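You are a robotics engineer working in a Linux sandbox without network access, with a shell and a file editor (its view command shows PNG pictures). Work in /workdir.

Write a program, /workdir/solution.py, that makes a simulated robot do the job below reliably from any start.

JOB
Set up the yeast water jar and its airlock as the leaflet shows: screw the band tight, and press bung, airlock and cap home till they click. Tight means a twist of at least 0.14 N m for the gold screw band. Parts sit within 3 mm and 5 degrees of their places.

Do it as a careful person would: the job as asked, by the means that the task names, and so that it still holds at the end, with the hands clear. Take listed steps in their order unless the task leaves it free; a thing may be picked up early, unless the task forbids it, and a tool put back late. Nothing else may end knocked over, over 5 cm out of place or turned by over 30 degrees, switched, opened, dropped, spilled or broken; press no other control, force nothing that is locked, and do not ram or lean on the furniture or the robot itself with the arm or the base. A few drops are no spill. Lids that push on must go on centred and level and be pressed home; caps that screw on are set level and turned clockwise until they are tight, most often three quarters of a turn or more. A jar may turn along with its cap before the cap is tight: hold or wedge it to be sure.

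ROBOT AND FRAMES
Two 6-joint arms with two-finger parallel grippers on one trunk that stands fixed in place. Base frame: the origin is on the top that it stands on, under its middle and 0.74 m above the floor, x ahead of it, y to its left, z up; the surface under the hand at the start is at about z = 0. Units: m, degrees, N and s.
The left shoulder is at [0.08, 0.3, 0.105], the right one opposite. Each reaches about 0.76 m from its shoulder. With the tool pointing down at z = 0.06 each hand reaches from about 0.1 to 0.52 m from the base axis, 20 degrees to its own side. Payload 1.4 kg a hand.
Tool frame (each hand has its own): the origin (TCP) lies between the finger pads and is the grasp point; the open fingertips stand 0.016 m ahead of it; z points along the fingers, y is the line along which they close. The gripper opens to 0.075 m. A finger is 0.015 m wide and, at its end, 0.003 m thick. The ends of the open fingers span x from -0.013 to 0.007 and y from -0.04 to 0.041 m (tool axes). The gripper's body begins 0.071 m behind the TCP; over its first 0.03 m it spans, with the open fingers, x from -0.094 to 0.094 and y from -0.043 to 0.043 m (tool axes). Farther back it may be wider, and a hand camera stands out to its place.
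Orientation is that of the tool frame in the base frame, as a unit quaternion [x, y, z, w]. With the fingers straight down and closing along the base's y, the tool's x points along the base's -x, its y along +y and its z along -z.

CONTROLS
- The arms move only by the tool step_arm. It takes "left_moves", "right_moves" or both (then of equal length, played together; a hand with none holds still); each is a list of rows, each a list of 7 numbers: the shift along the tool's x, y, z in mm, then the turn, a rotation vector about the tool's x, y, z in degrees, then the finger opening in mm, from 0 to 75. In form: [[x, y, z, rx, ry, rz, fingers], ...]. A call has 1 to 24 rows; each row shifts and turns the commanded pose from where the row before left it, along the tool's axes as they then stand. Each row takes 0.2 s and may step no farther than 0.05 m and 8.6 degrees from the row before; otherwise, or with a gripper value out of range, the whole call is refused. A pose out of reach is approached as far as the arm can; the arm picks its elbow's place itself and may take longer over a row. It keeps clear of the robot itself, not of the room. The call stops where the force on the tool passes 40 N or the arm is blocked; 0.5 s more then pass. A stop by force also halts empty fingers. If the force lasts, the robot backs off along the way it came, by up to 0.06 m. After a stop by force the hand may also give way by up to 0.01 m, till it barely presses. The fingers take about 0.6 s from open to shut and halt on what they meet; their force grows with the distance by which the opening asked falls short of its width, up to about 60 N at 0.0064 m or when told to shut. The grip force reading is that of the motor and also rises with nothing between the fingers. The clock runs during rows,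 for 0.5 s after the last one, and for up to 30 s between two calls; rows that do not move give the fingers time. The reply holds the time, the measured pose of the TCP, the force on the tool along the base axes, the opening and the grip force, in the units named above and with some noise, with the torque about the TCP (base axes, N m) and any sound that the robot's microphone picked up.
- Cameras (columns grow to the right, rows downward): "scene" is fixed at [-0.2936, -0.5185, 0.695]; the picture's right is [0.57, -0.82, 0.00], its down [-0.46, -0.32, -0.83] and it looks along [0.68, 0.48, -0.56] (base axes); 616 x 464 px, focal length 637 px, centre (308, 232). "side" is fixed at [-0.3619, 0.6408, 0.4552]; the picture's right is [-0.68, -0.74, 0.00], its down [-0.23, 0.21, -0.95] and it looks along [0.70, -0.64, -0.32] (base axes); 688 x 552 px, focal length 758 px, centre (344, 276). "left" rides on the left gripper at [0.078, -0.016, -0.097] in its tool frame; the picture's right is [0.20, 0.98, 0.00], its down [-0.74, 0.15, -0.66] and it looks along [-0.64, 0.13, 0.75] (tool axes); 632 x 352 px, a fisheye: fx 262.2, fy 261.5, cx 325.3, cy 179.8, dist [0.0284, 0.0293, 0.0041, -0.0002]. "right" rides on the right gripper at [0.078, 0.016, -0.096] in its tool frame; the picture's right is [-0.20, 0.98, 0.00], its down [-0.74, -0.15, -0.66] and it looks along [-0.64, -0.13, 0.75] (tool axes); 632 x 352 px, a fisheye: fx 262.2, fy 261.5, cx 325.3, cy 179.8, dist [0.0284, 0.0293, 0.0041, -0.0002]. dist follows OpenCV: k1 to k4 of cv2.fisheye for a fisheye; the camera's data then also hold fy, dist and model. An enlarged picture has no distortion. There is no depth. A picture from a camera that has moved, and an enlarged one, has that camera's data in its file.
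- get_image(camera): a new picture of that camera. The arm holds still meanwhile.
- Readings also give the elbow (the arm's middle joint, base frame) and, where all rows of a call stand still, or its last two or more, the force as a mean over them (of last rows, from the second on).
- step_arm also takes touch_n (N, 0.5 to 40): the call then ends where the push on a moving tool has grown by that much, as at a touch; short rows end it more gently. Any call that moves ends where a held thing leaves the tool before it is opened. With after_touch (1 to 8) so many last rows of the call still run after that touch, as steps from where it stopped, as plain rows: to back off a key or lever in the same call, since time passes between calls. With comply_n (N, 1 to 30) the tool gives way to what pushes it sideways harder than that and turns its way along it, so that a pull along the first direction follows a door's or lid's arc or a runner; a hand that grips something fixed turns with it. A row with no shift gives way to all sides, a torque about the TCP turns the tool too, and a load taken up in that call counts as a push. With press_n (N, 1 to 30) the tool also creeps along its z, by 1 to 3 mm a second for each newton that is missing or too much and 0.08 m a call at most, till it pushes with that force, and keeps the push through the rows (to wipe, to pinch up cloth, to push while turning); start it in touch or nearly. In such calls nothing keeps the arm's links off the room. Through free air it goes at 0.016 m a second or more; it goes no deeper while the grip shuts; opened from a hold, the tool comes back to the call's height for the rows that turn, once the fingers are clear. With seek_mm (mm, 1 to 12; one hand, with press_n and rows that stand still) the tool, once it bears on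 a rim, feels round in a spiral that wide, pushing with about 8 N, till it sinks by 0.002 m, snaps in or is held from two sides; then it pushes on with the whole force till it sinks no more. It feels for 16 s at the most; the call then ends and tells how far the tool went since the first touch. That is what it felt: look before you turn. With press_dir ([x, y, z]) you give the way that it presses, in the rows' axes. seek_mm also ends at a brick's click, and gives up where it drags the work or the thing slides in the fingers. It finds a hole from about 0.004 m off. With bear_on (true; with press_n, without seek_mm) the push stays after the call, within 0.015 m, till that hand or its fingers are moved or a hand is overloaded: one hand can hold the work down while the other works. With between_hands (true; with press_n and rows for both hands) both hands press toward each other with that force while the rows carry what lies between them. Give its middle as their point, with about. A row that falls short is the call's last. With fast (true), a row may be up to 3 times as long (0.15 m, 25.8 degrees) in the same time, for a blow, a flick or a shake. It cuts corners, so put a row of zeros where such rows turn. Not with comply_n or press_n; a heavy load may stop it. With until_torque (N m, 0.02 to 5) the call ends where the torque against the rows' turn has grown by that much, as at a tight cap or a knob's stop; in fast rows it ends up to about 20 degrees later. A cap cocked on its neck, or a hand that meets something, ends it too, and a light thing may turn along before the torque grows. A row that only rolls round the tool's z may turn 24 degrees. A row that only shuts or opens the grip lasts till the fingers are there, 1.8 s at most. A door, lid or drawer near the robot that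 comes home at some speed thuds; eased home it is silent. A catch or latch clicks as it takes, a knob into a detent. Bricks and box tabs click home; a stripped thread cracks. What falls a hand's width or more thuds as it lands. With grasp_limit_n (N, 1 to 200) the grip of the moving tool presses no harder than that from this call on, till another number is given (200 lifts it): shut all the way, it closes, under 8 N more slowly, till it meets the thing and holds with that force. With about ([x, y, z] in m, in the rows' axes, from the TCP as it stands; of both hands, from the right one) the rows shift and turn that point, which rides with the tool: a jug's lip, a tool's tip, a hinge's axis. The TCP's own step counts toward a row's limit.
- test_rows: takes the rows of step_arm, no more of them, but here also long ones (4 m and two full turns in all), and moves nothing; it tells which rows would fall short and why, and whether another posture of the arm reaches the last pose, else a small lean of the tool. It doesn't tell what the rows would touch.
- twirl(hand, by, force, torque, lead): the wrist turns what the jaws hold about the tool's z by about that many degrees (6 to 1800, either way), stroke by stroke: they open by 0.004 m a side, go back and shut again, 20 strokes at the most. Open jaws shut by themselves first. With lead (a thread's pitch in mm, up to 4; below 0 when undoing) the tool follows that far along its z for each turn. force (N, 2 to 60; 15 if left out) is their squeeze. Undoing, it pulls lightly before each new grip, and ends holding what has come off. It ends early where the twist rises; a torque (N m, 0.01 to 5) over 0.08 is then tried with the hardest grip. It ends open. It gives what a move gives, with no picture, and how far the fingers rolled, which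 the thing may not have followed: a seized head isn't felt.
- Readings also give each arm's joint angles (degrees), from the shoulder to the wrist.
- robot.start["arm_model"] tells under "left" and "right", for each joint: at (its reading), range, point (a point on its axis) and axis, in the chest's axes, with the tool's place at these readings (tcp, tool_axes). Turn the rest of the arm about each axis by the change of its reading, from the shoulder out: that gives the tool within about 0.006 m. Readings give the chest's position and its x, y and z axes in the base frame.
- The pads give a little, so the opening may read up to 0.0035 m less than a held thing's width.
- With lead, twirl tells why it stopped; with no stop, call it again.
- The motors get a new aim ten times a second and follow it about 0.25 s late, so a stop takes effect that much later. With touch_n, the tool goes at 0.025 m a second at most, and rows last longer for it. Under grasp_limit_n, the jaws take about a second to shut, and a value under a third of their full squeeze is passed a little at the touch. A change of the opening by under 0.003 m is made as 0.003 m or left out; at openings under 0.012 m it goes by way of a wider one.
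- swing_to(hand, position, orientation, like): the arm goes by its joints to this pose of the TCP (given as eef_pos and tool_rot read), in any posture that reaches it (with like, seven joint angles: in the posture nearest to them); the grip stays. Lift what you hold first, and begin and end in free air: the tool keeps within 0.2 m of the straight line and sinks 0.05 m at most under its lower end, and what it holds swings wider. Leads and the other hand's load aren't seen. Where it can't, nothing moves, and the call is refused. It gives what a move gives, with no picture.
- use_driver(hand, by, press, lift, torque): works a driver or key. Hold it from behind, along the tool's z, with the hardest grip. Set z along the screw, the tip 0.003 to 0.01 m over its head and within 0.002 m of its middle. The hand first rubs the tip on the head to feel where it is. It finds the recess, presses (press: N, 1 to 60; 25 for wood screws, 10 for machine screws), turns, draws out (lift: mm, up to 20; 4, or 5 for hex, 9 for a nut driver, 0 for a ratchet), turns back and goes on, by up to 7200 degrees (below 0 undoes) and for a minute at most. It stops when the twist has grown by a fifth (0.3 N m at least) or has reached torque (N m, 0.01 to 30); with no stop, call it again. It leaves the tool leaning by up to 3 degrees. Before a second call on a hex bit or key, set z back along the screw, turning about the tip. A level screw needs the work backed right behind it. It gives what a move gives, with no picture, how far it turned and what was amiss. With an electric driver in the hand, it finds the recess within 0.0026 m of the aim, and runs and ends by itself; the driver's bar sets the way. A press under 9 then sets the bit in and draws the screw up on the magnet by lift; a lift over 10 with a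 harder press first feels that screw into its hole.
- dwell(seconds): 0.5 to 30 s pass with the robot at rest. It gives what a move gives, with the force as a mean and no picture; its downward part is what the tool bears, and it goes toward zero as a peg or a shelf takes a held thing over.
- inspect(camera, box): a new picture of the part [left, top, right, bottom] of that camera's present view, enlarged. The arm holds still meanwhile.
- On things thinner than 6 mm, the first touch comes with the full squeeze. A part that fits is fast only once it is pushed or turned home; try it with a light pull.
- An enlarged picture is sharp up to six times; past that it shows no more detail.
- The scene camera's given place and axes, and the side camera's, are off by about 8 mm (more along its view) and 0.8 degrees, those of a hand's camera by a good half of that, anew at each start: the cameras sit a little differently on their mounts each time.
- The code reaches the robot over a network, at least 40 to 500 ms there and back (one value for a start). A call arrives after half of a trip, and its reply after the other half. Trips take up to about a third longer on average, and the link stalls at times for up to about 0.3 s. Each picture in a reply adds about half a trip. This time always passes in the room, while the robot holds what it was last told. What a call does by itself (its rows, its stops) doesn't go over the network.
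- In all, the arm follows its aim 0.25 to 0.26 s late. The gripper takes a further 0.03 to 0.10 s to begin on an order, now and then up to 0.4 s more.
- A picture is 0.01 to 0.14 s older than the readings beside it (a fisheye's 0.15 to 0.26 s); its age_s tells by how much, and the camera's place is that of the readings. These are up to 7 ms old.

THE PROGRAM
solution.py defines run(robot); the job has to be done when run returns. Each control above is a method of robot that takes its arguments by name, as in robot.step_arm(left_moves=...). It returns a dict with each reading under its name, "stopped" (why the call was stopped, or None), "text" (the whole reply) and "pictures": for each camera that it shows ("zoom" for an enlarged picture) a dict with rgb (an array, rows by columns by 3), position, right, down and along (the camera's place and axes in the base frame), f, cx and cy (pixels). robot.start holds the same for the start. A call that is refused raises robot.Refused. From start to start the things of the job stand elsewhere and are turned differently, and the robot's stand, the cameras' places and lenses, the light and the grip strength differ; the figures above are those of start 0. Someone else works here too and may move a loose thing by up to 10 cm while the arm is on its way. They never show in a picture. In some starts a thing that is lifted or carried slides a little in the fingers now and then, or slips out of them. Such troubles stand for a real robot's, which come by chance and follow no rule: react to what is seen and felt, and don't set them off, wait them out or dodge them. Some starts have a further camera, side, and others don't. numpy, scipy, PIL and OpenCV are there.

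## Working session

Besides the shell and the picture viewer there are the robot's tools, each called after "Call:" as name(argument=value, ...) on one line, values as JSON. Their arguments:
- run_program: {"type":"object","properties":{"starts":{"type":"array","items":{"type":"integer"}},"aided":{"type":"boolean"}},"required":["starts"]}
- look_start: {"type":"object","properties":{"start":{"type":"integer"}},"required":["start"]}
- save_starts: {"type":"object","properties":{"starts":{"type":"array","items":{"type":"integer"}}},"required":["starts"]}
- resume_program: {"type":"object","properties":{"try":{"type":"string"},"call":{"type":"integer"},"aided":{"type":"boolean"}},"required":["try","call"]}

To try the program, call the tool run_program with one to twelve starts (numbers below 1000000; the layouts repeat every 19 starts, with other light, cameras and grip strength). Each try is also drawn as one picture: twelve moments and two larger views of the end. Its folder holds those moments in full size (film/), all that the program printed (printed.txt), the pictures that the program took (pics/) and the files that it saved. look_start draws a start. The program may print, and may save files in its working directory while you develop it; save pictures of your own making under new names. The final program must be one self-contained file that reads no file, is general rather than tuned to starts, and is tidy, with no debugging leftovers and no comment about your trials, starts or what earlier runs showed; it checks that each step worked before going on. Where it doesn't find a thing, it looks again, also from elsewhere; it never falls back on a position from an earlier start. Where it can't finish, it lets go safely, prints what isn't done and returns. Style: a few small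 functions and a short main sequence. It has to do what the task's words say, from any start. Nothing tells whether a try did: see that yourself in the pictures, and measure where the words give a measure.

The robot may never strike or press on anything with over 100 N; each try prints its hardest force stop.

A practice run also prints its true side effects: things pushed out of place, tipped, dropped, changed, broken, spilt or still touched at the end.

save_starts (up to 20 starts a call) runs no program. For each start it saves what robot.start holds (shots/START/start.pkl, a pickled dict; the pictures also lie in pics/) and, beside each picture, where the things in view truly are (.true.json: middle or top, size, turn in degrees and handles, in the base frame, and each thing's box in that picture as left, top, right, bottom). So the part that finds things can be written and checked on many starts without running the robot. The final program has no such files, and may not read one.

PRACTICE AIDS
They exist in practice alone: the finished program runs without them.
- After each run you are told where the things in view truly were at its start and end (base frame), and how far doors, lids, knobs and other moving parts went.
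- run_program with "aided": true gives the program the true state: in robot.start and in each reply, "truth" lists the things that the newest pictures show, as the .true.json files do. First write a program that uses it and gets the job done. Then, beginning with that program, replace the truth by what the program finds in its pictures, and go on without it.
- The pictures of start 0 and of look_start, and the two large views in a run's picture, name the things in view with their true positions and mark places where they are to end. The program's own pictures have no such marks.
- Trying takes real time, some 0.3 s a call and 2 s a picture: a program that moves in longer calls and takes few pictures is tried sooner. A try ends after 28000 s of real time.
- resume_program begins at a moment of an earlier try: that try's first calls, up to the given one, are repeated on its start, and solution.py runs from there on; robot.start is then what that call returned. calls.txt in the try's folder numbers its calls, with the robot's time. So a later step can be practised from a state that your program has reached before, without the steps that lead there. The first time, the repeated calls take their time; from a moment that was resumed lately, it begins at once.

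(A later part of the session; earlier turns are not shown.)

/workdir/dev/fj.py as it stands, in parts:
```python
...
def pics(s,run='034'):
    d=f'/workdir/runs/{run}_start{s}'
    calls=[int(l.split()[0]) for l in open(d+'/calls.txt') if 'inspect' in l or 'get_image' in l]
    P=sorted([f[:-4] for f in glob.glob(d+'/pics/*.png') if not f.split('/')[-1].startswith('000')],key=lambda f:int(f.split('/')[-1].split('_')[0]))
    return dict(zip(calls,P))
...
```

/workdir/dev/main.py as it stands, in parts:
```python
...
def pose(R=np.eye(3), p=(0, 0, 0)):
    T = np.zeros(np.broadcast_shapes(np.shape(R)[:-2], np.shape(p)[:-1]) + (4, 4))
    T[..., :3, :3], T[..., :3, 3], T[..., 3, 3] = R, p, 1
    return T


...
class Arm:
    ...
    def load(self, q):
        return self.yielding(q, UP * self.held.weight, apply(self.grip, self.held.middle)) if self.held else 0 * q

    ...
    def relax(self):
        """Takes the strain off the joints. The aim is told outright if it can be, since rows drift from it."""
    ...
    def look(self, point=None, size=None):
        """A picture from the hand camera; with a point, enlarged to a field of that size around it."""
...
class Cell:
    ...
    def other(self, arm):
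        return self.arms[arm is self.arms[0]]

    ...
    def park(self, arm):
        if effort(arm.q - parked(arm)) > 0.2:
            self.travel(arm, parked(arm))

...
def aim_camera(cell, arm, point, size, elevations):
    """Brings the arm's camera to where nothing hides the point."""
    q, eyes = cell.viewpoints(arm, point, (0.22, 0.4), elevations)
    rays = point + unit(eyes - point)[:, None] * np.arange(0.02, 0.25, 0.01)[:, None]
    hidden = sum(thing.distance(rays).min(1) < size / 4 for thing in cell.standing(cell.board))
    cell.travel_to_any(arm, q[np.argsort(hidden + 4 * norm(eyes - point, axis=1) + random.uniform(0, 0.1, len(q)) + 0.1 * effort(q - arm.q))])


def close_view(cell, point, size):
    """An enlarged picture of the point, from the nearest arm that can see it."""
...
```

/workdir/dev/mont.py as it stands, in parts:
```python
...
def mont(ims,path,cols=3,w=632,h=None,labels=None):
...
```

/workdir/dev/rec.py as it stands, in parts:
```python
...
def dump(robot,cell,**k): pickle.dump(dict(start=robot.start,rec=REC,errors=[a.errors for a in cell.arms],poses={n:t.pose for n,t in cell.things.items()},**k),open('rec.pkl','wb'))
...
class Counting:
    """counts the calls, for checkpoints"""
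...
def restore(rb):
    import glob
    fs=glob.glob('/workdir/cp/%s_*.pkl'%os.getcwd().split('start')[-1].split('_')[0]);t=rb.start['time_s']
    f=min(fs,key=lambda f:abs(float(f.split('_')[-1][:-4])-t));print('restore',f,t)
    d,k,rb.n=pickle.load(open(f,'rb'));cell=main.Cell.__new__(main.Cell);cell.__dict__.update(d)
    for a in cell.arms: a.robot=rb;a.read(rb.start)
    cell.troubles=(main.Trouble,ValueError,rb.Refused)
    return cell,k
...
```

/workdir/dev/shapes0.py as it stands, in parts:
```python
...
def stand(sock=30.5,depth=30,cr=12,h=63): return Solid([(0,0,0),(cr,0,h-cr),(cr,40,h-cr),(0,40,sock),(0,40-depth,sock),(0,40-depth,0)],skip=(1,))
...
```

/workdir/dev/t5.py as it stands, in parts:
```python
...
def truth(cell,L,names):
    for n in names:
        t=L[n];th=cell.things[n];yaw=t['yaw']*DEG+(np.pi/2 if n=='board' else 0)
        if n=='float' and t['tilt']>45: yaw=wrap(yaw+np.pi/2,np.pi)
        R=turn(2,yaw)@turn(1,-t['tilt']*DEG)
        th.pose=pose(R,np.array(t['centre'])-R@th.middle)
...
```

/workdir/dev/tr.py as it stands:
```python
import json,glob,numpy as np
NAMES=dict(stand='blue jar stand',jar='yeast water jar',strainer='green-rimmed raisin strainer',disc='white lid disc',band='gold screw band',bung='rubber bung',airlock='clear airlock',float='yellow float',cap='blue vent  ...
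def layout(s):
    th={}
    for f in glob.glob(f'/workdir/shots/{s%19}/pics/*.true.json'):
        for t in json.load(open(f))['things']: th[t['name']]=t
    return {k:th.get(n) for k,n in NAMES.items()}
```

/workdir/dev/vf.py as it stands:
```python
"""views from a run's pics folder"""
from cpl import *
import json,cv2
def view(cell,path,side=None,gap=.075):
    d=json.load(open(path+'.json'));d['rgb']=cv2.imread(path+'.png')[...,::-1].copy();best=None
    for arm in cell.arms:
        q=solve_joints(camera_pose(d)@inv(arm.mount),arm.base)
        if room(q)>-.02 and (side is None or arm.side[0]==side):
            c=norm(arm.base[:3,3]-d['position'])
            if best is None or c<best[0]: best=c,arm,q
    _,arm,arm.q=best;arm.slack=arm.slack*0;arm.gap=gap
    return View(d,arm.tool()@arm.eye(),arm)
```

```bash
cd /workdir; cat src/g_place.py src/h_main.py; cat dev/wrapper.py; cat dev/fj.py
```

```text
# ---------------------------------------------------------------- putting on

PITCH, TWIST_STEP = 4 * MM, 4 * DEG
TIGHT = 0.28        # N m above the running twist; 0.14 is asked


def watch(cell, arm, step):
    """Brings the other arm's camera to where it sees the joint from the side."""
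    watcher, point = cell.other(arm), step.over_base(step.entry)[:3, 3]
    own = heading((arm.tool() @ arm.eye())[:3, 3] - point)
    for farthest, highest in [(0.3, 35), (0.42, 55)]:
        q, eyes = cell.viewpoints(watcher, point, (0.17, farthest), (8, highest), 60000)
        cost = 3 * np.abs(np.cos(heading(eyes - point) - own)) + norm(eyes - point, axis=1) / 0.15 + 0.3 * strain(q)
        with suppress(Blocked):
            return cell.travel_to_any(watcher, q[np.argsort(cost)])
    raise Blocked(f'the {watcher.side} camera cannot get a view of the {step.base.name}')


def gauge(cell, arm, step):
    """Both cameras' views of the joint, each set right by the things that stand there, and those of them that count."""
    below, above = min(step.entry, 75 * MM), min(step.part.height, 60 * MM)
    point, size = step.over_base(step.entry + (above - below) / 2)[:3, 3], 0.13 if below > 30 * MM else 0.1
    near, firm, hidden, views = cell.stack[-3:], cell.stack[-3:], [*cell.stack, step.part], []
    if cell.bung in cell.stack:         # the disc, with all that is pressed into it, has play under the band
        near, firm = cell.stack[3:], [thing for thing in cell.stack[3:] if thing not in (cell.band, cell.float)]
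    for looker in (arm, cell.other(arm)):
        view = looker.look(point, size)
        for things, reach in [(near, 7 * MM), (firm, 3 * MM)]:
            shifts = sideways(view, point, reach, reach / 18)
            votes = sum(edge_votes(view, thing, shifts, 2, hidden, cell.hands())[0] for thing in things)
            view.pose = shifted(view.pose, -shifts[votes.argmax()])
        share = fit([view], firm, {view: spread(1.5, 0.3)}, hidden, cell.hands(), (6, 4, 3, 2))
        note(' gauge', looker.side, (view.pose - looker.tool() @ looker.eye())[:3, 3] / MM, share)
        views.append(view)
    return views, firm


def refine(cell, step, views, stack):
    """Fits the part, the views and those things under it that have play all together."""
    free = {step.part: spread(3, 3), **{view: spread(1, 0.2) for view in views}}
    free.update({thing: spread([0.2, 0.2, 0.01], [0.01, 0.01, 0.2]) for thing in stack if cell.bung not in stack})
    shares = fit(views, [step.part, *stack], free, cell.stack, cell.hands(), (3, 2, 2))
    note(' refine', shares, 'on base', untwist(inv(step.base.pose) @ step.part.pose) / spread(1, 1))
    SHOW(views, [step.part, *stack], cell)
    if max(share / thing.least for share, thing in zip(shares[1:], stack)) < 0.9:
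        raise Trouble(f'the {step.base.name} is not where it was')
    if shares[0] < 0.9 * step.part.least:
        raise Trouble(f'the {step.part.name} is not seen over the {step.base.name}')
    return shares[0]


def measure(cell, arm, step, rough):
    """Finds where the held part is over its base; rough allows for its having slid in the fingers."""
    part = step.part
    part.pose, part.squash[1] = arm.tool() @ arm.grip, min(1, (arm.gap + 1.5 * MM) / step.width)
    views, stack = gauge(cell, arm, step)
    tool, near = views[0].pose @ inv(arm.eye()), np.arange(-1.5, 1.6, 0.5)
    share = locate(views, part, [part.pose], grid(near, near, near) * MM, 2, spread(3, 3), cell.stack, cell.hands())
    if rough or share < 0.85 * step.share:
        pivot, far, first = tool @ pose(p=step.pad), np.arange(-9, 9.1, 0.6), (share, part.pose)
        poses = pivot @ pose(turn(1, np.arange(-12, 13, 3) * DEG)) @ inv(pivot) @ tool @ arm.grip
        share = locate(views, part, poses, grid(far, near[1::2], far) * MM @ tool[:3, :3].T, 2, spread(3, 3), cell.stack, cell.hands(), 3)
        note(' rough', first[0], share)
        share, part.pose = max(first, (share, part.pose), key=lambda entry: entry[0])
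    refine(cell, step, views, stack)
    note(' measure', untwist(inv(arm.tool() @ arm.grip) @ part.pose) / spread(1, 1), arm.gap / MM)
    arm.grip, step.share = inv(arm.tool()) @ part.pose, share


def aligned(arm, step, height):
    """The held part's pose on its base's axis at this height, with its spin changed as little as may be."""
    spin = heading((inv(step.base.pose) @ arm.tool() @ arm.grip)[:3, 0])
    return step.over_base(height, spin - wrap(spin, np.pi / 2) if step.part.core else spin)


def foot_height(arm, step):
    return (inv(step.base.pose) @ arm.tool() @ arm.grip)[2, 3]


def centre(cell, arm, step, height, above=0):
    """Moves and measures by turns until the part needs hardly any more."""
    for count in range(4):
        if arm.settle(aligned(arm, step, height), arm.grip, 0.4 * MM, above) < 0.8 * MM or count == 3:
            return
        measure(cell, arm, step, False)


def bearing(arm, goal, force):
    """The aim that takes the held part to the goal and pushes it down with this force."""
    q = arm.joints(goal @ inv(arm.grip))
    return q + arm.lead(q - arm.q) + arm.load(q) + arm.yielding(q, -force * UP, arm.grip[:3, 3])


def bear(arm, step, height, force):
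    arm.play(arm.glide(arm.aim, bearing(arm, aligned(arm, step, height), force), 0.15))
    now = inv(aligned(arm, step, 0)) @ arm.tool() @ arm.grip
    note('bear', force, height / MM, untwist(now) / spread(1, 1), arm.force, arm.gap / MM, arm.overreach(arm.q, arm.aim) / MM, arm.snapped)


def enter(cell, arm, step):
    """Lowers the part into its base; where it bears on the rim, lifts it and aims anew."""
    for _ in range(3):
        measure(cell, arm, step, True)
        centre(cell, arm, step, step.entry, above=9 * MM)
        arm.sink(step.over_base(step.entry - 3 * MM), arm.grip)
        note('dip', (inv(step.base.pose) @ arm.tool() @ arm.grip)[:3, 3] / MM, step.entry / MM, arm.force)
        for force in (0, 2):
            bear(arm, step, step.release, force)
            if foot_height(arm, step) < step.entry - 3.5 * MM:
                break
        hanging = arm.grip
        measure(cell, arm, step, False)
        if step.entered():
            if step.push:               # it is to be pressed home where it hung, not where it has dragged its base
                drag = arm.tool()[:2, :3] @ (apply(arm.grip @ inv(hanging), step.pad) - step.pad)
                arm.grip = shifted(arm.grip, -np.clip(drag, -1.5 * MM, 1.5 * MM) @ arm.tool()[:2, :3])
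            return
        lift(arm, 12 * MM)
    raise Trouble(f'the {step.part.name} does not go into the {step.base.name}')


def put_on(cell, arm, step):
    carry(cell, arm, step, step.over_base(step.release, step.spins), step.entry - step.release + 15 * MM, step.push)
    step.brought = True
    watch(cell, arm, step)
    enter(cell, arm, step)
    if step.part is cell.float:
        centre(cell, arm, step, step.release)


def upright(arm):
    return arm.tool()[2, 2] < -0.7


def press(arm, step):
    """Pushes harder and harder, as far as the arm can in this posture. Returns whether the part is home."""
    bear(arm, step, step.seat, 2)
    arm.jaws(0, 40)
    most = 0.135 if upright(arm) else 0.1
    for force in np.arange(3.5, 31, 1.5):
        aim = bearing(arm, aligned(arm, step, step.seat), force)
        if arm.snapped or room(aim) < 0 or arm.overreach(arm.q, aim) > most or arm.send([(arm.aim + aim) / 2, aim]):
            break
        note('press', force, untwist(inv(aligned(arm, step, 0)) @ arm.tool() @ arm.grip) / spread(1, 1), arm.force, arm.gap / MM, arm.overreach(arm.q, arm.aim) / MM, arm.snapped)
    return arm.snapped or force > 26


def arc(cell, arm, step, way):
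    """The held part's spins, in small turns one way round from here, as far as the arm can follow."""
    now = inv(step.base.pose) @ arm.tool() @ arm.grip
    spins = heading(now[:3, 0]) + way * TWIST_STEP * np.arange(50)
    q = arm.joints(step.over_base(now[2, 3], spins) @ inv(arm.grip))
    able = (room(q) > 4 * DEG) & (cell.clearance(arm, q, 75 * MM, cell.stack) > 5 * MM)
    able[:able[:6].argmax()] = True
    return spins[:max(np.argmin([*able, False]), 2)]


def screw(cell, arm, step):
    """Turns the held part clockwise, stroke by stroke. Returns whether the twist rose well above the running twist."""
    twists, start = [], foot_height(arm, step)
    height = lambda: max(start - len(twists) * TWIST_STEP * PITCH / (2 * np.pi), step.seat)
    cell.park(cell.other(arm))
    while len(twists) < 300:
        for spin in arc(cell, arm, step, -1)[1:]:
            arm.play([bearing(arm, step.over_base(height(), spin), 3)])
            twists.append(arm.torque[2])
            if twists[-1] > np.clip(np.median(twists), 0.05, 0.2) + TIGHT:
                note('twists', len(twists), (np.array(twists) * 100).astype(int), foot_height(arm, step) / MM)
                return True
        arm.relax()
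        arm.jaws(75 * MM)
        back = step.over_base(height(), arc(cell, arm, step, 1))
        note('stroke', len(twists), len(back), foot_height(arm, step) / MM, height() / MM)
        q = arm.joints(back @ inv(arm.grip))
        arm.play(q + arm.lead(3 * np.gradient(q, axis=0)))
        arm.relax()
        arm.settle(back[-1], arm.grip, 0.9 * MM)
        arm.jaws(0, step.squeeze)
    return False


def check(cell, arm, step):
    """Measures how the part sits on its base. Returns the share of its outline that is seen."""
    part = step.part
    seat = part.pose = step.over_base(step.seat, heading((inv(step.base.pose) @ part.pose)[:3, 0]))
    views, stack = gauge(cell, arm, step)
    shifts = grid(*[np.arange(-3, 3.1, 0.75)] * 2, np.arange(-3, 14, 0.5)) * MM
    locate(views, part, [seat], shifts, 2, spread(2, 2), cell.stack, cell.hands())
    share = refine(cell, step, views, stack)
    note('check', part.name, np.array(step.misplacement()) / [MM, MM, DEG], step.fast, step.done())
    return share


def SHOW(*a):
    pass


# ---------------------------------------------------------------- the job

def work(cell, step):
    """Brings the part to its seat and fastens it; one that has entered already is only fastened."""
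    again = step.entered() and (step.push or step.screwed)
    hold = step.from_above() if again else step
    arm = take_again(cell, hold) if again else pick(cell, step)
    arm.snapped = False
    if not again:
        put_on(cell, arm, step)
    if step.push:
        step.fast, step.clicked = press(arm, hold), arm.snapped
    if step.screwed and upright(arm):
        step.fast = screw(cell, arm, hold)
    let_go(arm, hold)
    if again or step.screwed:
        watch(cell, arm, step)
    check(cell, arm, step)


def free_hands(cell, step):
    """Leaves the part on its base or on the board, and parks both arms."""
    for arm in cell.arms:
        if arm.held:
            arm.relax()
            arm.jaws(0, step.squeeze)
            step.part.pose = arm.tool() @ arm.grip
            if not holds(arm, step):
                arm.held = None
            elif not step.entered():
                lift(arm)
                cell.park(cell.other(arm))
                set_aside(cell, arm, step)
                step.brought = False
        if arm.at_part:
            let_go(arm, step)
    for arm in cell.arms:
        with suppress(Blocked):
            cell.park(arm)


def look_on_base(cell, step):
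    """Whether the part is seen on its base."""
    was, point = step.part.pose, step.over_base(step.entry)[:3, 3]
    step.part.pose = step.over_base(step.seat, 0)
    with suppress(Trouble):
        arm = min(cell.arms, key=lambda arm: norm(arm.base[:3, 3] - point))
        aim_camera(cell, arm, point, 0, (15, 45))
        watch(cell, arm, step)
        if check(cell, arm, step) > 1.25 * step.part.least:
            return True
    step.part.pose = was
    return False


def recover(cell, step):
    """Frees the hands and finds out where things are now."""
    at_stack, thorough = step.brought, step.troubles > 1
    free_hands(cell, step)
    if at_stack or thorough:
        with suppress(Trouble):
            find_stack(cell)
    if thorough:
        for thing in cell.loose():
            if thing is not step.part:
                with suppress(Trouble):
                    find(cell, thing)
    if not (step.brought and look_on_base(cell, step)):
        step.brought = False
        find(cell, step.part, step.troubles // 2)


def assemble(cell, step):
    """Works at the step until the part is seen to sit right. Returns whether it does."""
    troubled = step.part.pose is None
    for _ in range(8):
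        try:
            if troubled:
                recover(cell, step)
            troubled = cell.searching = False
            if not step.done():
                work(cell, step)
            if step.done():
                return True
        except cell.troubles as trouble:
            print(f'{step.part.name}: {trouble}')
            note('TROUBLE', step.part.name, trouble)
            step.troubles, troubled = step.troubles + 1, True
    return False


def run(robot):
    cell = Cell(robot)
    steps = make_steps(cell)
    step, undone = steps[0], [step.part.name for step in steps]
    try:
        rise(cell)
        survey(cell)
        for step in steps:
            if not assemble(cell, step):
                break
            if step.in_place():
                undone.remove(step.part.name)
            step.part.pose = step.seated()
            cell.stack.append(step.part)
    except cell.troubles as trouble:
        print(trouble)
    with suppress(*cell.troubles):
        free_hands(cell, step)
    print('Not done: ' + ', '.join(undone) if undone else 'Done.')
import sys;sys.path.insert(0,'/workdir/dev')
import importlib,time,shutil,os,traceback
import main
from main import *
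from rec import *
import rec
LOG=open('log.txt','w')
def note(*a):
    print(*[np.round(x, 2) if isinstance(x, (float, np.ndarray)) else x for x in a],file=LOG,flush=True)
    if a[0]=='TROUBLE': print(''.join(traceback.format_tb(a[2].__traceback__)[-4:]),file=LOG,flush=True)
main.note=rec.print=note
_assemble=main.assemble
def assemble(cell,step):
    checkpoint(cell,step.part.name)
    return _assemble(cell,step)
main.assemble=assemble
import tr
def truly(cell,things):
    T=getattr(cell.arms[0].robot,'truth',{})
    for th in things:
        t=T.get(tr.NAMES[th.name])
        if t and 'centre' in t and th.pose is not None: note('   truth',th.name,np.array(t['centre'])/MM,t.get('tilt'),'believed',th.centre()/MM,np.arccos(min(1,th.pose[2,2]))/DEG)
_check=main.check
def check(cell,arm,step):
    try: return _check(cell,arm,step)
    finally: truly(cell,[*cell.stack[-2:],step.part])
main.check=check
_find=main.find
def find(cell,thing,*a):
    _find(cell,thing,*a);truly(cell,[thing])
main.find=find
def run(robot):
    robot=Counting(robot);t=time.process_time();shutil.copy('/workdir/dev/main.py','main_used.py')
    if robot.start['time_s']>1:
        cell,k=restore(robot)
        main.Cell=lambda r:cell;main.rise=main.survey=lambda c:0
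        _ms=main.make_steps;main.make_steps=lambda c:_ms(c)[len(c.stack)-1:]
    else:
        _survey=main.survey
        def survey(cell): _survey(cell);dump(robot,cell)
        main.survey=survey
    try: main.run(robot)
    finally: dump_sent();note('cpu',round(time.process_time()-t),'t',robot.last['time_s'])
"""pictures of the fallen jars"""
from vf import *
import time,rec
main.SHOW=lambda *a:0
def pics(s,run='034'):
    d=f'/workdir/runs/{run}_start{s}'
    calls=[int(l.split()[0]) for l in open(d+'/calls.txt') if 'inspect' in l or 'get_image' in l]
    P=sorted([f[:-4] for f in glob.glob(d+'/pics/*.png') if not f.split('/')[-1].startswith('000')],key=lambda f:int(f.split('/')[-1].split('_')[0]))
    return dict(zip(calls,P))
def rounds(P,after):
    G=[k for k in P if k>after and 'zoom' not in P[k]];return [G[i:i+8] for i in range(0,len(G)-7,8)]
def wide(cell,P,ks): return [view(cell,P[k],P[k].split('_')[-1][0]) for k in ks]
TRUE={178:np.array([365-364,-15-12,82])*MM,189:np.array([231-284,15-14,89])*MM}
```

```bash
cd /workdir; ls runs | tail -15; ls runs/034_start178 | head -30; for s in 178 189; do echo == $s; cat runs/034_start$s/printed.txt | head -30; done; grep -il "spil" -r runs/034_start178 runs/034_start189 --include=*.txt --include=*.json | head
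```

```text
033_start187
033_start188
033_start189
034_start173
034_start174
034_start175
034_start176
034_start177
034_start178
034_start189
034_start191
034_start193
034_start195
034_start202
034_start204
calls.txt
film
film.png
log.txt
main_used.py
pics
printed.txt
rec.pkl
sent.pkl
show00.jpg
solution.py
== 178
jar: the left arm stopped: stopped in row 1 (left hand): the held thing left the tool; the commanded pose is now the measured one
jar: no hand can take the jar as it lies
jar: no hand can take the jar as it lies
jar: no hand can take the jar as it lies
jar: no hand can take the jar as it lies
jar: no hand can take the jar as it lies
jar: no hand can take the jar as it lies
jar: no hand can take the jar as it lies
Not done: jar, strainer, disc, band, bung, airlock, float, cap
== 189
jar: the jar does not go into the stand
jar: no hand can take the jar as it lies
jar: no hand can take the jar as it lies
jar: no hand can take the jar as it lies
jar: no hand can take the jar as it lies
jar: no hand can take the jar as it lies
jar: no hand can take the jar as it lies
jar: no hand can take the jar as it lies
Not done: jar, strainer, disc, band, bung, airlock, float, cap
```

```bash
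cd /workdir; cat dev/vf.py dev/cpl.py dev/rec.py dev/ed.py dev/lint.py; cat dev/t8.py; cat dev/t5.py
```

```text
"""views from a run's pics folder"""
from cpl import *
import json,cv2
def view(cell,path,side=None,gap=.075):
    d=json.load(open(path+'.json'));d['rgb']=cv2.imread(path+'.png')[...,::-1].copy();best=None
    for arm in cell.arms:
        q=solve_joints(camera_pose(d)@inv(arm.mount),arm.base)
        if room(q)>-.02 and (side is None or arm.side[0]==side):
            c=norm(arm.base[:3,3]-d['position'])
            if best is None or c<best[0]: best=c,arm,q
    _,arm,arm.q=best;arm.slack=arm.slack*0;arm.gap=gap
    return View(d,arm.tool()@arm.eye(),arm)
import sys,pickle,glob;sys.path.insert(0,'/workdir/dev')
import main
from main import *
np.set_printoptions(linewidth=200,suppress=True,precision=1)
def cp(start,k):
    fs=sorted(glob.glob(f'/workdir/cp/{start}_*.pkl'),key=lambda f:float(f.split('_')[-1][:-4]))
    d,_,n=pickle.load(open(fs[k],'rb'));cell=Cell.__new__(Cell);cell.__dict__.update(d);return cell
def why(cell,arm,q,gap,ignore=()):
    points,radii=arm_spheres(arm,q,gap,ignore);root,rr,points,radii=points[:5],radii[:5],points[7:],radii[7:];x,y,z=points.T
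    g={'table':z,'trunk':np.hypot(x+.03,y)-.08,**{t.name:t.distance(points) for t in cell.standing(*ignore)}}
    g={k:((v-radii).min()*1e3,(v-radii).argmin()) for k,v in g.items()}
    g['own']=(((norm(points[4:,None]-root,axis=-1)-rr).min(-1)-radii[4:]).min()*1e3,0)
    return ' '.join('%s %.0f(%d)'%(k,*v) for k,v in sorted(g.items(),key=lambda e:e[1])[:3])
"""development: records every picture"""
import pickle,main,numpy as np
np.set_printoptions(linewidth=200,suppress=True,precision=2)
REC=[];TAG=['']
_look=main.Arm.look
def look(self,*a):
    v=_look(self,*a)
    p=dict(rgb=v.rgb,f=v.f[0],fy=v.f[1],cx=v.centre[0],cy=v.centre[1])
    if v.fisheye: p.update(model='fisheye',dist=np.array(v.fisheye[:4][::-1]))
    REC.append(dict(tag=TAG[0],side=self.side,pic=p,q=v.q,slack=v.slack,gap=v.gap,pose=v.pose.copy(),errors=self.errors.copy(),t=self.reply['time_s']));v.n=len(REC)-1
    return v
main.Arm.look=look
def dump(robot,cell,**k): pickle.dump(dict(start=robot.start,rec=REC,errors=[a.errors for a in cell.arms],poses={n:t.pose for n,t in cell.things.items()},**k),open('rec.pkl','wb'))
def load(d):
    D=pickle.load(open(d+'/rec.pkl','rb'))
    class R: start=D['start'];Refused=KeyError
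    cell=main.Cell(R)
    for a,e in zip(cell.arms,D['errors']): a.errors=e
    for n,T in D['poses'].items(): cell.things[n].pose=T
    V=[]
    for r in D['rec']:
        a=cell.arms[r['side']=='right'];a.q,a.slack,a.gap=r['q'],r['slack'],r['gap']
        v=main.View(r['pic'],a.tool()@a.eye(),a);v.tag=r['tag'];v.r=r;V.append(v)
    return cell,V,D
def draw(v,things,others=(),hands=(),scale=1,spacing=6):
    import cv2
    im=cv2.resize(v.rgb,None,fx=scale,fy=scale,interpolation=cv2.INTER_CUBIC).copy()
    for t in things:
        P,_=main.visible_outline(v,t,[*things,*others],hands,spacing)
        for p in (v.project(main.apply(t.pose,P))*scale).astype(int): im[p[1],p[0]]=(0,255,255)
    return im
import os
SHOWN=[0]
def SHOW(views,things,cell):
    from mont import mont
    mont([draw(v,[t for t in things if t.pose is not None],cell.stack,cell.hands()) for v in views],'show%02d.jpg'%SHOWN[0],cols=len(views),w=632,h=632);print('  -> show%02d'%SHOWN[0]);SHOWN[0]+=1
main.SHOW=SHOW
class Counting:
    """counts the calls, for checkpoints"""
    def __init__(s,r): s.truth={};s.r=r;s.start=r.start;s.n=0;s.Refused=r.Refused;s.last=r.start
    def __getattr__(s,k):
        def f(**a):
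            s.n+=1;o=getattr(s.r,k)(**a)
            if 'left_eef_pos' in o: s.last=o
            if o.get('truth'): s.truth={t['name']:t for t in o['truth']}
            return o
        return f
def checkpoint(cell,name,**k):
    rb=cell.arms[0].robot;cell.arms[0].relax()
    keep=[(a.robot,a.reply) for a in cell.arms]
    for a in cell.arms: a.robot=None;a.reply={'time_s':a.reply['time_s']}
    os.makedirs('/workdir/cp',exist_ok=True)
    d=dict(cell.__dict__,views=[],troubles=None)
    pickle.dump((d,k,rb.n),open('/workdir/cp/%s_%.2f.pkl'%(os.getcwd().split('start')[-1],rb.last['time_s']),'wb'))
    for a,(r,p) in zip(cell.arms,keep): a.robot,a.reply=r,p
    print('CHECKPOINT',name,'call',rb.n,'t',rb.last['time_s'])
def restore(rb):
    import glob
    fs=glob.glob('/workdir/cp/%s_*.pkl'%os.getcwd().split('start')[-1].split('_')[0]);t=rb.start['time_s']
    f=min(fs,key=lambda f:abs(float(f.split('_')[-1][:-4])-t));print('restore',f,t)
    d,k,rb.n=pickle.load(open(f,'rb'));cell=main.Cell.__new__(main.Cell);cell.__dict__.update(d)
    for a in cell.arms: a.robot=rb;a.read(rb.start)
    cell.troubles=(main.Trouble,ValueError,rb.Refused)
    return cell,k
SENT=[]
_send=main.Arm.send
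def send(self,aims,**k):
    q0,a0=self.q.copy(),self.aim.copy();r=_send(self,aims,**k)
    SENT.append(dict(side=self.side,q0=q0,a0=a0,aims=np.array(aims),q=self.q.copy(),load=self.load(self.q),held=self.held and self.held.name,by=[sys._getframe(i).f_code.co_name for i in (1,2,3)],stop=r,force=self.force,text=self.reply['text']))
    return r
import sys,atexit
main.Arm.send=send
def dump_sent(): pickle.dump(SENT,open('sent.pkl','wb'))
def sub(f,a,b):
    f='/workdir/src/'+f;s=open(f).read(); assert s.count(a)==1,(f,a,s.count(a)); open(f,'w').write(s.replace(a,b))
def between(f,a,b,new):
    f='/workdir/src/'+f;s=open(f).read(); i=s.index(a); j=s.index(b,i) if b else len(s); open(f,'w').write(s[:i]+new+s[j:])
"""names that are used but never defined, and the reverse"""
import ast,sys,builtins,symtable
src=open(sys.argv[1]).read();top=symtable.symtable(src,'m','exec')
defined={s.get_name() for s in top.get_symbols() if s.is_assigned() or s.is_imported() or s.is_namespace()}
used=set()
def walk(t):
    for s in t.get_symbols():
        if s.is_referenced() and (s.is_global() or t is top):
            used.add(s.get_name())
            if s.get_name() not in defined and not hasattr(builtins,s.get_name()): print('undefined',s.get_name(),t.get_name())
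    for c in t.get_children(): walk(c)
walk(top);print('unused globals',defined-used)
for f in ast.walk(ast.parse(src)):
    if isinstance(f,ast.FunctionDef):
        loads={n.id for n in ast.walk(f) if isinstance(n,ast.Name) and isinstance(n.ctx,ast.Load)}
        st={n.id for n in ast.walk(f) if isinstance(n,ast.Name) and isinstance(n.ctx,ast.Store)}|{a.arg for a in f.args.args}
        u=st-loads-{'_','self'}
        if u: print('unused in',f.name,u)
"""all layouts, with calibration-like offsets"""
from t5 import *
rng=np.random.default_rng(int(sys.argv[1]))
def change(cell):
    D=pose(turn(2,rng.normal(0,1)*DEG),np.r_[rng.normal(0,7,2),0]*MM)
    for t in cell.things.values():
        t.pose=D@t.pose
        if t not in (cell.board,cell.stand): t.pose=shifted(t.pose,np.r_[rng.normal(0,2.5,2),max(0,rng.normal(0,1.5))]*MM)
for n in range(19): trial(n,change)
from t4 import *
def truth(cell,L,names):
    for n in names:
        t=L[n];th=cell.things[n];yaw=t['yaw']*DEG+(np.pi/2 if n=='board' else 0)
        if n=='float' and t['tilt']>45: yaw=wrap(yaw+np.pi/2,np.pi)
        R=turn(2,yaw)@turn(1,-t['tilt']*DEG)
        th.pose=pose(R,np.array(t['centre'])-R@th.middle)
main.locate=lambda *a,**k:1
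def measure(cell,arm,step,rough): step.part.pose=arm.tool()@arm.grip
main.measure=measure
def check(cell,arm,step): step.part.pose=step.over_base(step.seat);return 1
main.check=check
def press(arm,step):
    o=arm.overreach(arm.q,bearing(arm,aligned(arm,step,step.seat),21));print('ov%d'%(o*1e3),end='|');return o<(.135 if upright(arm) else .1)
main.press=press
_bear=main.bear
main.bear=lambda arm,step,h,f:_bear(arm,step,h,0)
main.sight_part=lambda *a:0
Arm.look=lambda *a:None
_j=Arm.jaws
W=[0]
def jaws(s,o,f=0): _j(s,o or W[0],f)
Arm.jaws=jaws
def note(*a):
    if a[0]=='plan' and (a[1] in('airlock','cap') or a[2]>8): print(a[1][:3],'%.0f'%a[2],*([a[3][0]+'%d'%round(a[5]),'o%d h%d a%d'%(a[4],a[6],a[7])*(a[1]=='airlock')] if len(a)>3 else []),end='|')
main.note=note
def screw(cell,arm,step): cell.park(cell.other(arm));return True
main.screw=screw
main.find=main.find_stack=lambda *a:0
main.look_on_base=lambda *a:False
def trial(n,change=None,only=None):
    cell=Cell(Fake(n));L=tr.layout(n);rise(cell);t=time.time();truth(cell,L,L);print(n,end=': ');cell.troubles=(Trouble,)
    if change: change(cell)
    ok=True
    for step in make_steps(cell):
        W[0]=step.width;step.part.weight=0
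        if only in (None,step.part.name) and not assemble(cell,step): print('FAIL',step.part.name);ok=False
        step.part.pose=step.over_base(step.seat);cell.stack.append(step.part)
    free_hands(cell,step)
    print(' ',round(time.time()-t),int(cell.arms[0].robot.t),flush=True);return ok
if __name__=='__main__':
    for n in map(int,sys.argv[1:]) if sys.argv[1:] else range(19): trial(n)
```

```bash
cd /workdir/dev; cat mont.py; cat > fj2.py <<'E'
from fj import *
from mont import mont
ims=[]
for s,ks in ((178,(136,175)),(189,(383,414,419))):
    P=pics(s)
    ims+=[cv2.imread(P[k]+'.png')[...,::-1] for k in ks]
mont(ims,'/tmp/fj.jpg',cols=3,w=500,h=500)
E
python3 fj2.py; sed -n 120,140p /workdir/runs/034_start178/calls.txt | cut -c1-150; ls /workdir/cp | grep -E '^(178|189)_'
```

```text
from PIL import Image, ImageDraw
import numpy as np
def mont(ims,path,cols=3,w=632,h=None,labels=None):
    ims=[Image.fromarray(np.asarray(i).astype(np.uint8)) if not isinstance(i,Image.Image) else i for i in ims]
    if h is None: h=max(int(i.size[1]*w/i.size[0]) for i in ims)
    M=Image.new('RGB',(cols*w,((len(ims)+cols-1)//cols)*h))
    for j,i in enumerate(ims):
        s=min(w/i.size[0],h/i.size[1]);i=i.convert('RGB').resize((int(i.size[0]*s),int(i.size[1]*s)),Image.LANCZOS)
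        if labels: ImageDraw.Draw(i).text((3,3),str(labels[j]),fill=(255,255,0))
        M.paste(i,((j%cols)*w,(j//cols)*h))
    M.save(path)
120 241.5 s step_arm
121 242.5 s step_arm
122 243.9 s step_arm
123 244.8 s swing_to
124 246.5 s step_arm
125 248.5 s step_arm
126 252.3 s step_arm
127 252.8 s step_arm
128 253.7 s swing_to
129 254.4 s step_arm
130 255.2 s step_arm
131 256.4 s step_arm
132 258.8 s step_arm
133 264.0 s step_arm
134 268.8 s step_arm
135 269.6 s swing_to
136 269.7 s inspect
137 274.8 s step_arm
138 275.6 s swing_to
139 275.6 s get_image
140 279.3 s step_arm
178_220.40.pkl
189_306.40.pkl
```

View /tmp/fj.jpg

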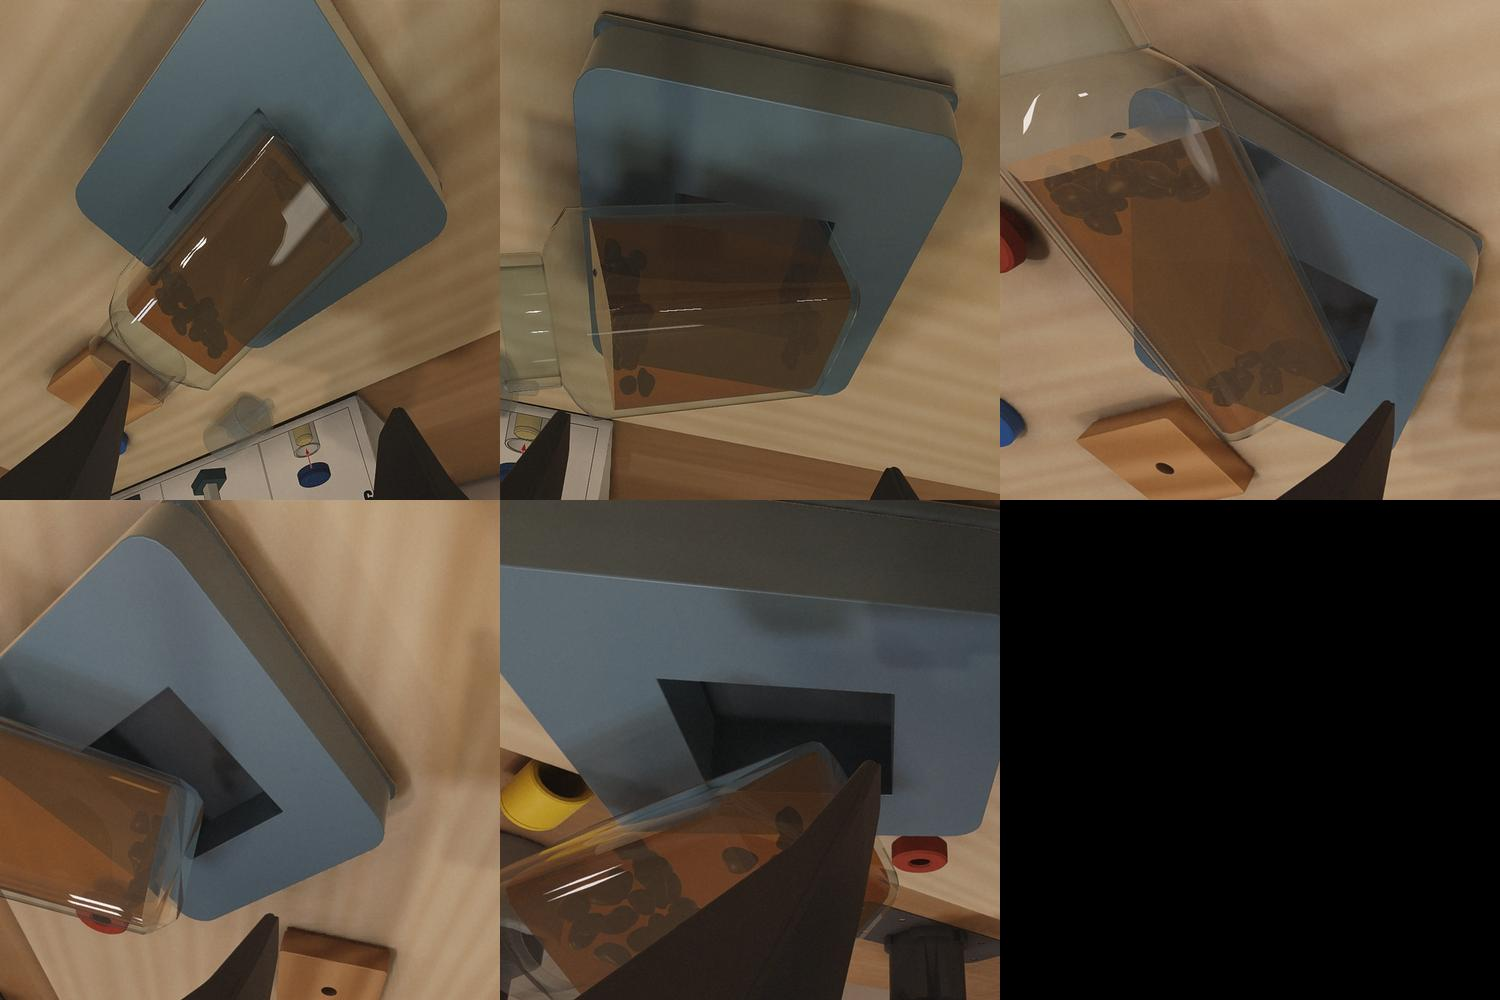

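```bash
cd /workdir; cat > dev/x_fallen.py <<'E'
import sys;sys.path.insert(0,'/workdir/dev')
import main
from main import *
from rec import *
import rec
def run(robot):
    robot=Counting(robot)
    cell,k=restore(robot)
    for a in cell.arms: a.aim=a.q.copy();a.held=None;a.opening=.075;a.relax()
    cell.jar.pose=None;cell.searching=True
    p=cell.stand.pose[:3,3]+[0,0,.06]
    print(p)
    for off in ([0,0,0],[-.03,.02,0],[0.02,-.03,0],[0,0,0]):
        v=close_view(cell,p+off,0.3)
    for arm in cell.arms:
        cell.park(cell.other(arm))
        for el in ((35,50),(60,75)):
            with suppress(Blocked):
                aim_camera(cell,arm,p,0.3,el);arm.look(p,.3)
    dump(robot,cell,truth=robot.truth)
    print(robot.truth.keys())
E
cp dev/x_fallen.py solution.py; sed -n 370,386p runs/034_start189/calls.txt; sed -n 410,424p runs/034_start189/calls.txt; grep -n "TROUBLE" -B30 runs/034_start189/log.txt | head -90 | cut -c1-200
```

```text
370 677.8 s inspect
371 679.0 s swing_to
372 679.3 s inspect
373 684.5 s step_arm
374 685.5 s swing_to
375 686.5 s step_arm
376 688.1 s step_arm
377 689.4 s step_arm
378 692.2 s step_arm
379 696.8 s step_arm
380 700.7 s step_arm
381 704.6 s step_arm
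382 705.6 s swing_to
383 705.9 s inspect
384 710.1 s step_arm
385 711.1 s swing_to
386 711.4 s get_image
410 754.9 s step_arm
411 759.1 s step_arm
412 764.8 s step_arm
413 765.8 s swing_to
414 766.1 s inspect
415 770.2 s step_arm
416 776.2 s step_arm
417 777.9 s step_arm
418 779.0 s swing_to
419 779.2 s inspect
420 780.6 s swing_to
421 780.9 s inspect
422 787.6 s step_arm
423 789.2 s step_arm
424 791.6 s step_arm
100- gauge left [-0.16  2.36 -1.01] [0.95]
101- gauge right [ 1.1   1.86 -0.13] [0.86]
102- rough 0.23 0.3
103- refine [0.31 0.87] on base [19.72 -2.12 53.    0.26  4.38 -2.41]
104-  -> show11
105- measure [-24.68   0.99  -2.34   0.69  13.45  -1.7 ] 44.2
106- gauge left [-0.31  1.31 -1.08] [0.92]
107- gauge right [ 0.9   1.97 -0.06] [0.74]
108- refine [0.31 0.75] on base [ 5.89 -0.27 52.28 -0.87 -2.2   0.19]
109-  -> show12
110- measure [ 2.41 -0.51  2.1   0.   -0.21  0.47] 44.2
111- gauge left [-0.55  1.23 -1.11] [0.97]
112- gauge right [ 0.87  2.01 -0.05] [0.73]
113- refine [0.29 0.76] on base [ 7.53 -0.11 52.12 -1.04 -1.98  1.05]
114-  -> show13
115- measure [ 2.08  0.13 -0.24 -0.36  0.07  1.25] 44.2
116- gauge left [-0.2   1.5  -1.23] [0.95]
117- gauge right [ 0.97  1.91 -0.07] [0.73]
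118- refine [0.34 0.76] on base [ 6.85 -0.89 51.96 -0.76 -1.77 -0.86]
119-  -> show14
120- measure [ 0.44 -0.25  0.2  -0.25 -0.06 -0.73] 44.2
121-dip [17.15 -1.67 50.57] 40.0 [-2.5  3.2  0.9]
122-bear 0 12.5 [37.19 -1.85 50.63 -1.35 -9.29  1.13] [-1.8  3.2  7.1] 44.4 49.48 False
123-bear 2 12.5 [29.   -3.03 49.04 -0.9  -8.37 -0.14] [ 0.3 -0.7  6.5] 44.2 61.74 False
124- gauge left [ 0.01  2.07 -1.19] [0.93]
125- gauge right [ 1.08  1.86 -0.09] [0.82]
126- rough 0.24 0.32
127- refine [0.35 0.81] on base [12.98 -2.01 41.84 -0.98  0.39 -1.12]
128-  -> show15
129- measure [-18.88   0.53  -7.03  -0.22   9.3   -1.02] 44.2
130:TROUBLE jar the jar does not go into the stand
--
158-spot jar [318. 450.] [0.2]
159-spot jar [ 114. -258.] [0.16]
160-spot jar [ 150. -398.] [0.2]
161-spot jar [ 334. -438.] [0.24]
162-spot jar [322. 446.] [0.32]
163-spot jar [ 118. -274.] [0.19]
164-spot jar [ 354. -430.] [0.23]
165-spot jar [322. 446.] [0.29]
166-spot jar [ 150. -386.] [0.16]
167-   truth jar [231.  15.  89.] 90 believed [346.01 474.    63.27] 0.91
168-plan jar inf
169-plan jar 2.23 left 73.6 25.0 80.0 0
170-plan jar inf
171-plan jar inf
172-plan jar 3.01 left 73.6 35.0 80.0 0
173-plan jar inf
174-plan jar inf
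175-plan jar 3.21 left 73.6 35.0 80.0 0
176-plan jar inf
177-plan jar inf
178-plan jar 3.13 left 73.6 50.0 80.0 0
179-plan jar inf
180-plan jar inf
181-plan jar 3.32 right 73.6 25.0 80.0 0
182-plan jar inf
183-plan jar inf
184-plan jar 2.26 left 73.6 25.0 80.0 0
185-plan jar inf
186-plan jar inf
187-plan jar inf
188:TROUBLE jar no hand can take the jar as it lies
--
224-spot jar [322. 470.] [0.28]
225-spot jar [ 110. -246.] [0.31]
226-spot jar [ 302. -426.] [0.2]
227-spot jar [ 134. -314.] [0.2]
228-spot jar [442. 446.] [0.33]
229-spot jar [ 126. -290.] [0.26]
230-spot jar [ 154. -386.] [0.19]
231-spot jar [ 290. -442.] [0.16]
232-spot jar [ 114. -222.] [0.16]
233-   truth jar [231.  15.  89.] 90 believed [471.94 472.07  63.84] 1.07
234-plan jar inf
235-plan jar 3.32 left 73.6 25.0 80.0 0
236-plan jar inf
237-plan jar inf
238-plan jar 2.41 left 73.6 45.0 80.0 0
239-plan jar inf
240-plan jar inf
241-plan jar 4.24 left 73.6 45.0 80.0 0
242-plan jar inf
243-plan jar inf
244-plan jar 4.68 left 73.6 60.0 80.0 0
245-plan jar inf
246-plan jar inf
247-plan jar 4.91 right 73.6 25.0 80.0 0
248-plan jar inf
249-plan jar inf
```

Call:
resume_program(try="034_start178", call=133, aided=true)

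```text
start 178: the program ran to its end; ended at 313 s after 26 calls; force stops 0; side effects: none; picture: runs/035_start178/film.png
truly, at the start (base frame, m): blue jar stand middle [0.364, 0.012, 0.032], turned -177.0 degrees; yeast water jar middle [0.502, 0.127, 0.075], turned -21.0 degrees; green-rimmed raisin strainer middle [0.252, 0.116, 0.027], turned 25.0 degrees; white lid disc middle [0.31, 0.23, 0.022], turned -90.0 degrees; yellow float middle [0.273, -0.288, 0.03], turned -22.0 degrees; gold screw band middle [0.388, 0.269, 0.022], turned 37.0 degrees; rubber bung middle [0.218, -0.321, 0.024], turned 129.0 degrees; clear airlock middle [0.504, -0.125, 0.031], turned 103.0 degrees; blue vent cap middle [0.458, -0.275, 0.018], turned 28.0 degrees; airlock rest middle [0.41, -0.195, 0.023], turned -90.0 degrees; airlock leaflet middle [0.646, -0.256, 0.133], turned -90.0 degrees; airlock board middle [0.37, -0.03, 0.006], turned -90.0 degrees; dark trug handle middle [0.425, 0.59, 0.008], turned -90.0 degrees; trug middle [0.592, 0.57, 0.065], turned -89.0 degrees; napkin middle [0.548, -0.666, 0.026], its own corners [[0.475, -0.594, 0.001], [0.531, -0.718, 0.001], [0.5, -0.759, 0.01], [0.69, -0.6, 0.003]], 23% lying open
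truly, at the end (base frame, m): blue jar stand middle [0.364, 0.012, 0.032], turned -177.0 degrees; yeast water jar middle [0.365, -0.015, 0.082], turned -87.0 degrees; green-rimmed raisin strainer middle [0.252, 0.116, 0.027], turned 25.0 degrees; white lid disc middle [0.31, 0.23, 0.022], turned -90.0 degrees; yellow float middle [0.273, -0.288, 0.03], turned -22.0 degrees; gold screw band middle [0.388, 0.269, 0.022], turned 37.0 degrees; rubber bung middle [0.218, -0.321, 0.024], turned 129.0 degrees; clear airlock middle [0.504, -0.125, 0.031], turned 103.0 degrees; blue vent cap middle [0.458, -0.275, 0.018], turned 28.0 degrees; airlock board middle [0.37, -0.03, 0.006], turned -90.0 degrees; airlock rest middle [0.41, -0.195, 0.023], turned -90.0 degrees; dark trug handle middle [0.425, 0.59, 0.008], turned -90.0 degrees; trug middle [0.592, 0.57, 0.065], turned -89.0 degrees; airlock leaflet middle [0.646, -0.256, 0.133], turned -90.0 degrees
restore /workdir/cp/178_220.40.pkl 264.0
[0.37 0.02 0.07]
dict_keys(['blue jar stand', 'yeast water jar', 'green-rimmed raisin strainer', 'white lid disc', 'yellow float', 'gold screw band', 'rubber bung', 'clear airlock', 'blue vent cap', 'airlock board', 'airlock rest', 'dark trug handle', 'trug', 'airlock leaflet'])
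```

Call:
resume_program(try="034_start189", call=380, aided=true)

```text
start 189: the program ran to its end; ended at 760 s after 26 calls; force stops 0; side effects: none; picture: runs/036_start189/film.png
truly, at the start (base frame, m): blue jar stand middle [0.284, 0.014, 0.032], turned -135.0 degrees; yeast water jar middle [0.433, 0.05, 0.075], turned -109.0 degrees; green-rimmed raisin strainer middle [0.162, 0.205, 0.027], turned 35.0 degrees; white lid disc middle [0.26, 0.28, 0.022], turned -90.0 degrees; yellow float middle [0.129, 0.014, 0.012], turned 95.0 degrees; gold screw band middle [0.383, 0.282, 0.022], turned -90.0 degrees; rubber bung middle [0.221, -0.114, 0.024], turned 2.0 degrees; clear airlock middle [0.435, -0.28, 0.031], turned -117.0 degrees; blue vent cap middle [0.301, -0.244, 0.018], turned -23.0 degrees; airlock rest middle [0.36, -0.145, 0.023], turned -90.0 degrees; airlock leaflet middle [0.595, -0.22, 0.133], turned -90.0 degrees; airlock board middle [0.32, 0.02, 0.006], turned -90.0 degrees; napkin middle [0.498, -0.616, 0.026], its own corners [[0.425, -0.544, 0.001], [0.481, -0.668, 0.001], [0.45, -0.709, 0.01], [0.64, -0.55, 0.003]], 23% lying open; dark trug handle middle [0.375, 0.64, 0.008], turned -90.0 degrees; trug middle [0.542, 0.63, 0.065], turned -89.0 degrees
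truly, at the end (base frame, m): blue jar stand middle [0.284, 0.012, 0.032], turned -135.0 degrees; yeast water jar middle [0.231, 0.015, 0.089], turned -97.0 degrees; green-rimmed raisin strainer middle [0.162, 0.205, 0.027], turned 35.0 degrees; white lid disc middle [0.26, 0.28, 0.022], turned -90.0 degrees; yellow float middle [0.129, 0.014, 0.012], turned 95.0 degrees; gold screw band middle [0.383, 0.282, 0.022], turned -90.0 degrees; rubber bung middle [0.221, -0.114, 0.024], turned 2.0 degrees; clear airlock middle [0.433, -0.279, 0.031], turned 153.0 degrees; blue vent cap middle [0.301, -0.244, 0.018], turned -23.0 degrees; airlock board middle [0.32, 0.02, 0.006], turned -90.0 degrees; airlock rest middle [0.36, -0.145, 0.023], turned -90.0 degrees; dark trug handle middle [0.375, 0.64, 0.008], turned -90.0 degrees; airlock leaflet middle [0.595, -0.22, 0.133], turned -90.0 degrees; trug middle [0.542, 0.63, 0.065], turned -89.0 degrees
restore /workdir/cp/189_306.40.pkl 700.7
[0.29 0.02 0.07]
dict_keys(['blue jar stand', 'yeast water jar', 'green-rimmed raisin strainer', 'white lid disc', 'yellow float', 'gold screw band', 'rubber bung', 'clear airlock', 'blue vent cap', 'airlock board', 'airlock rest', 'dark trug handle', 'airlock leaflet', 'trug'])
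```

```bash
cd /workdir/dev; cat > fj2.py <<'E'
from rec import *
from main import *
from mont import mont
import cv2
ims=[];rs=[]
for d in ('035_start178','036_start189'):
    cell,V,D=load('/workdir/runs/'+d)
    print(D['truth']['yeast water jar'])
    for v in V[:8]:
        ims.append(v.rgb)
        L=np.log(cv2.GaussianBlur(v.smooth,(0,0),2)+.03);r=L[...,0]-L[...,1]
        rs.append(np.repeat((np.clip((r+.3)/1.1,0,1)*255)[...,None],3,2))
        print(v.arm.side,v.rgb.shape,v.f,v.pose[:3,3])
mont(ims,'/tmp/fj.jpg',cols=4,w=400,h=400)
mont(rs,'/tmp/fj2.jpg',cols=4,w=300,h=300)
E
python3 fj2.py
```

```text
Traceback (most recent call last):
  File "/workdir/dev/fj2.py", line 7, in <module>
    cell,V,D=load('/workdir/runs/'+d)
             ~~~~^^^^^^^^^^^^^^^^^^^^
  File "/workdir/dev/rec.py", line 17, in load
    cell=main.Cell(R)
  File "/workdir/dev/main.py", line 628, in __init__
    self.arms = [Arm(robot, 'left'), Arm(robot, 'right')]
                 ~~~^^^^^^^^^^^^^^^
  File "/workdir/dev/main.py", line 155, in __init__
    self.lens = robot.start['pictures'][side]
                ~~~~~~~~~~~~~~~~~~~~~~~^^^^^^
KeyError: 'left'
```

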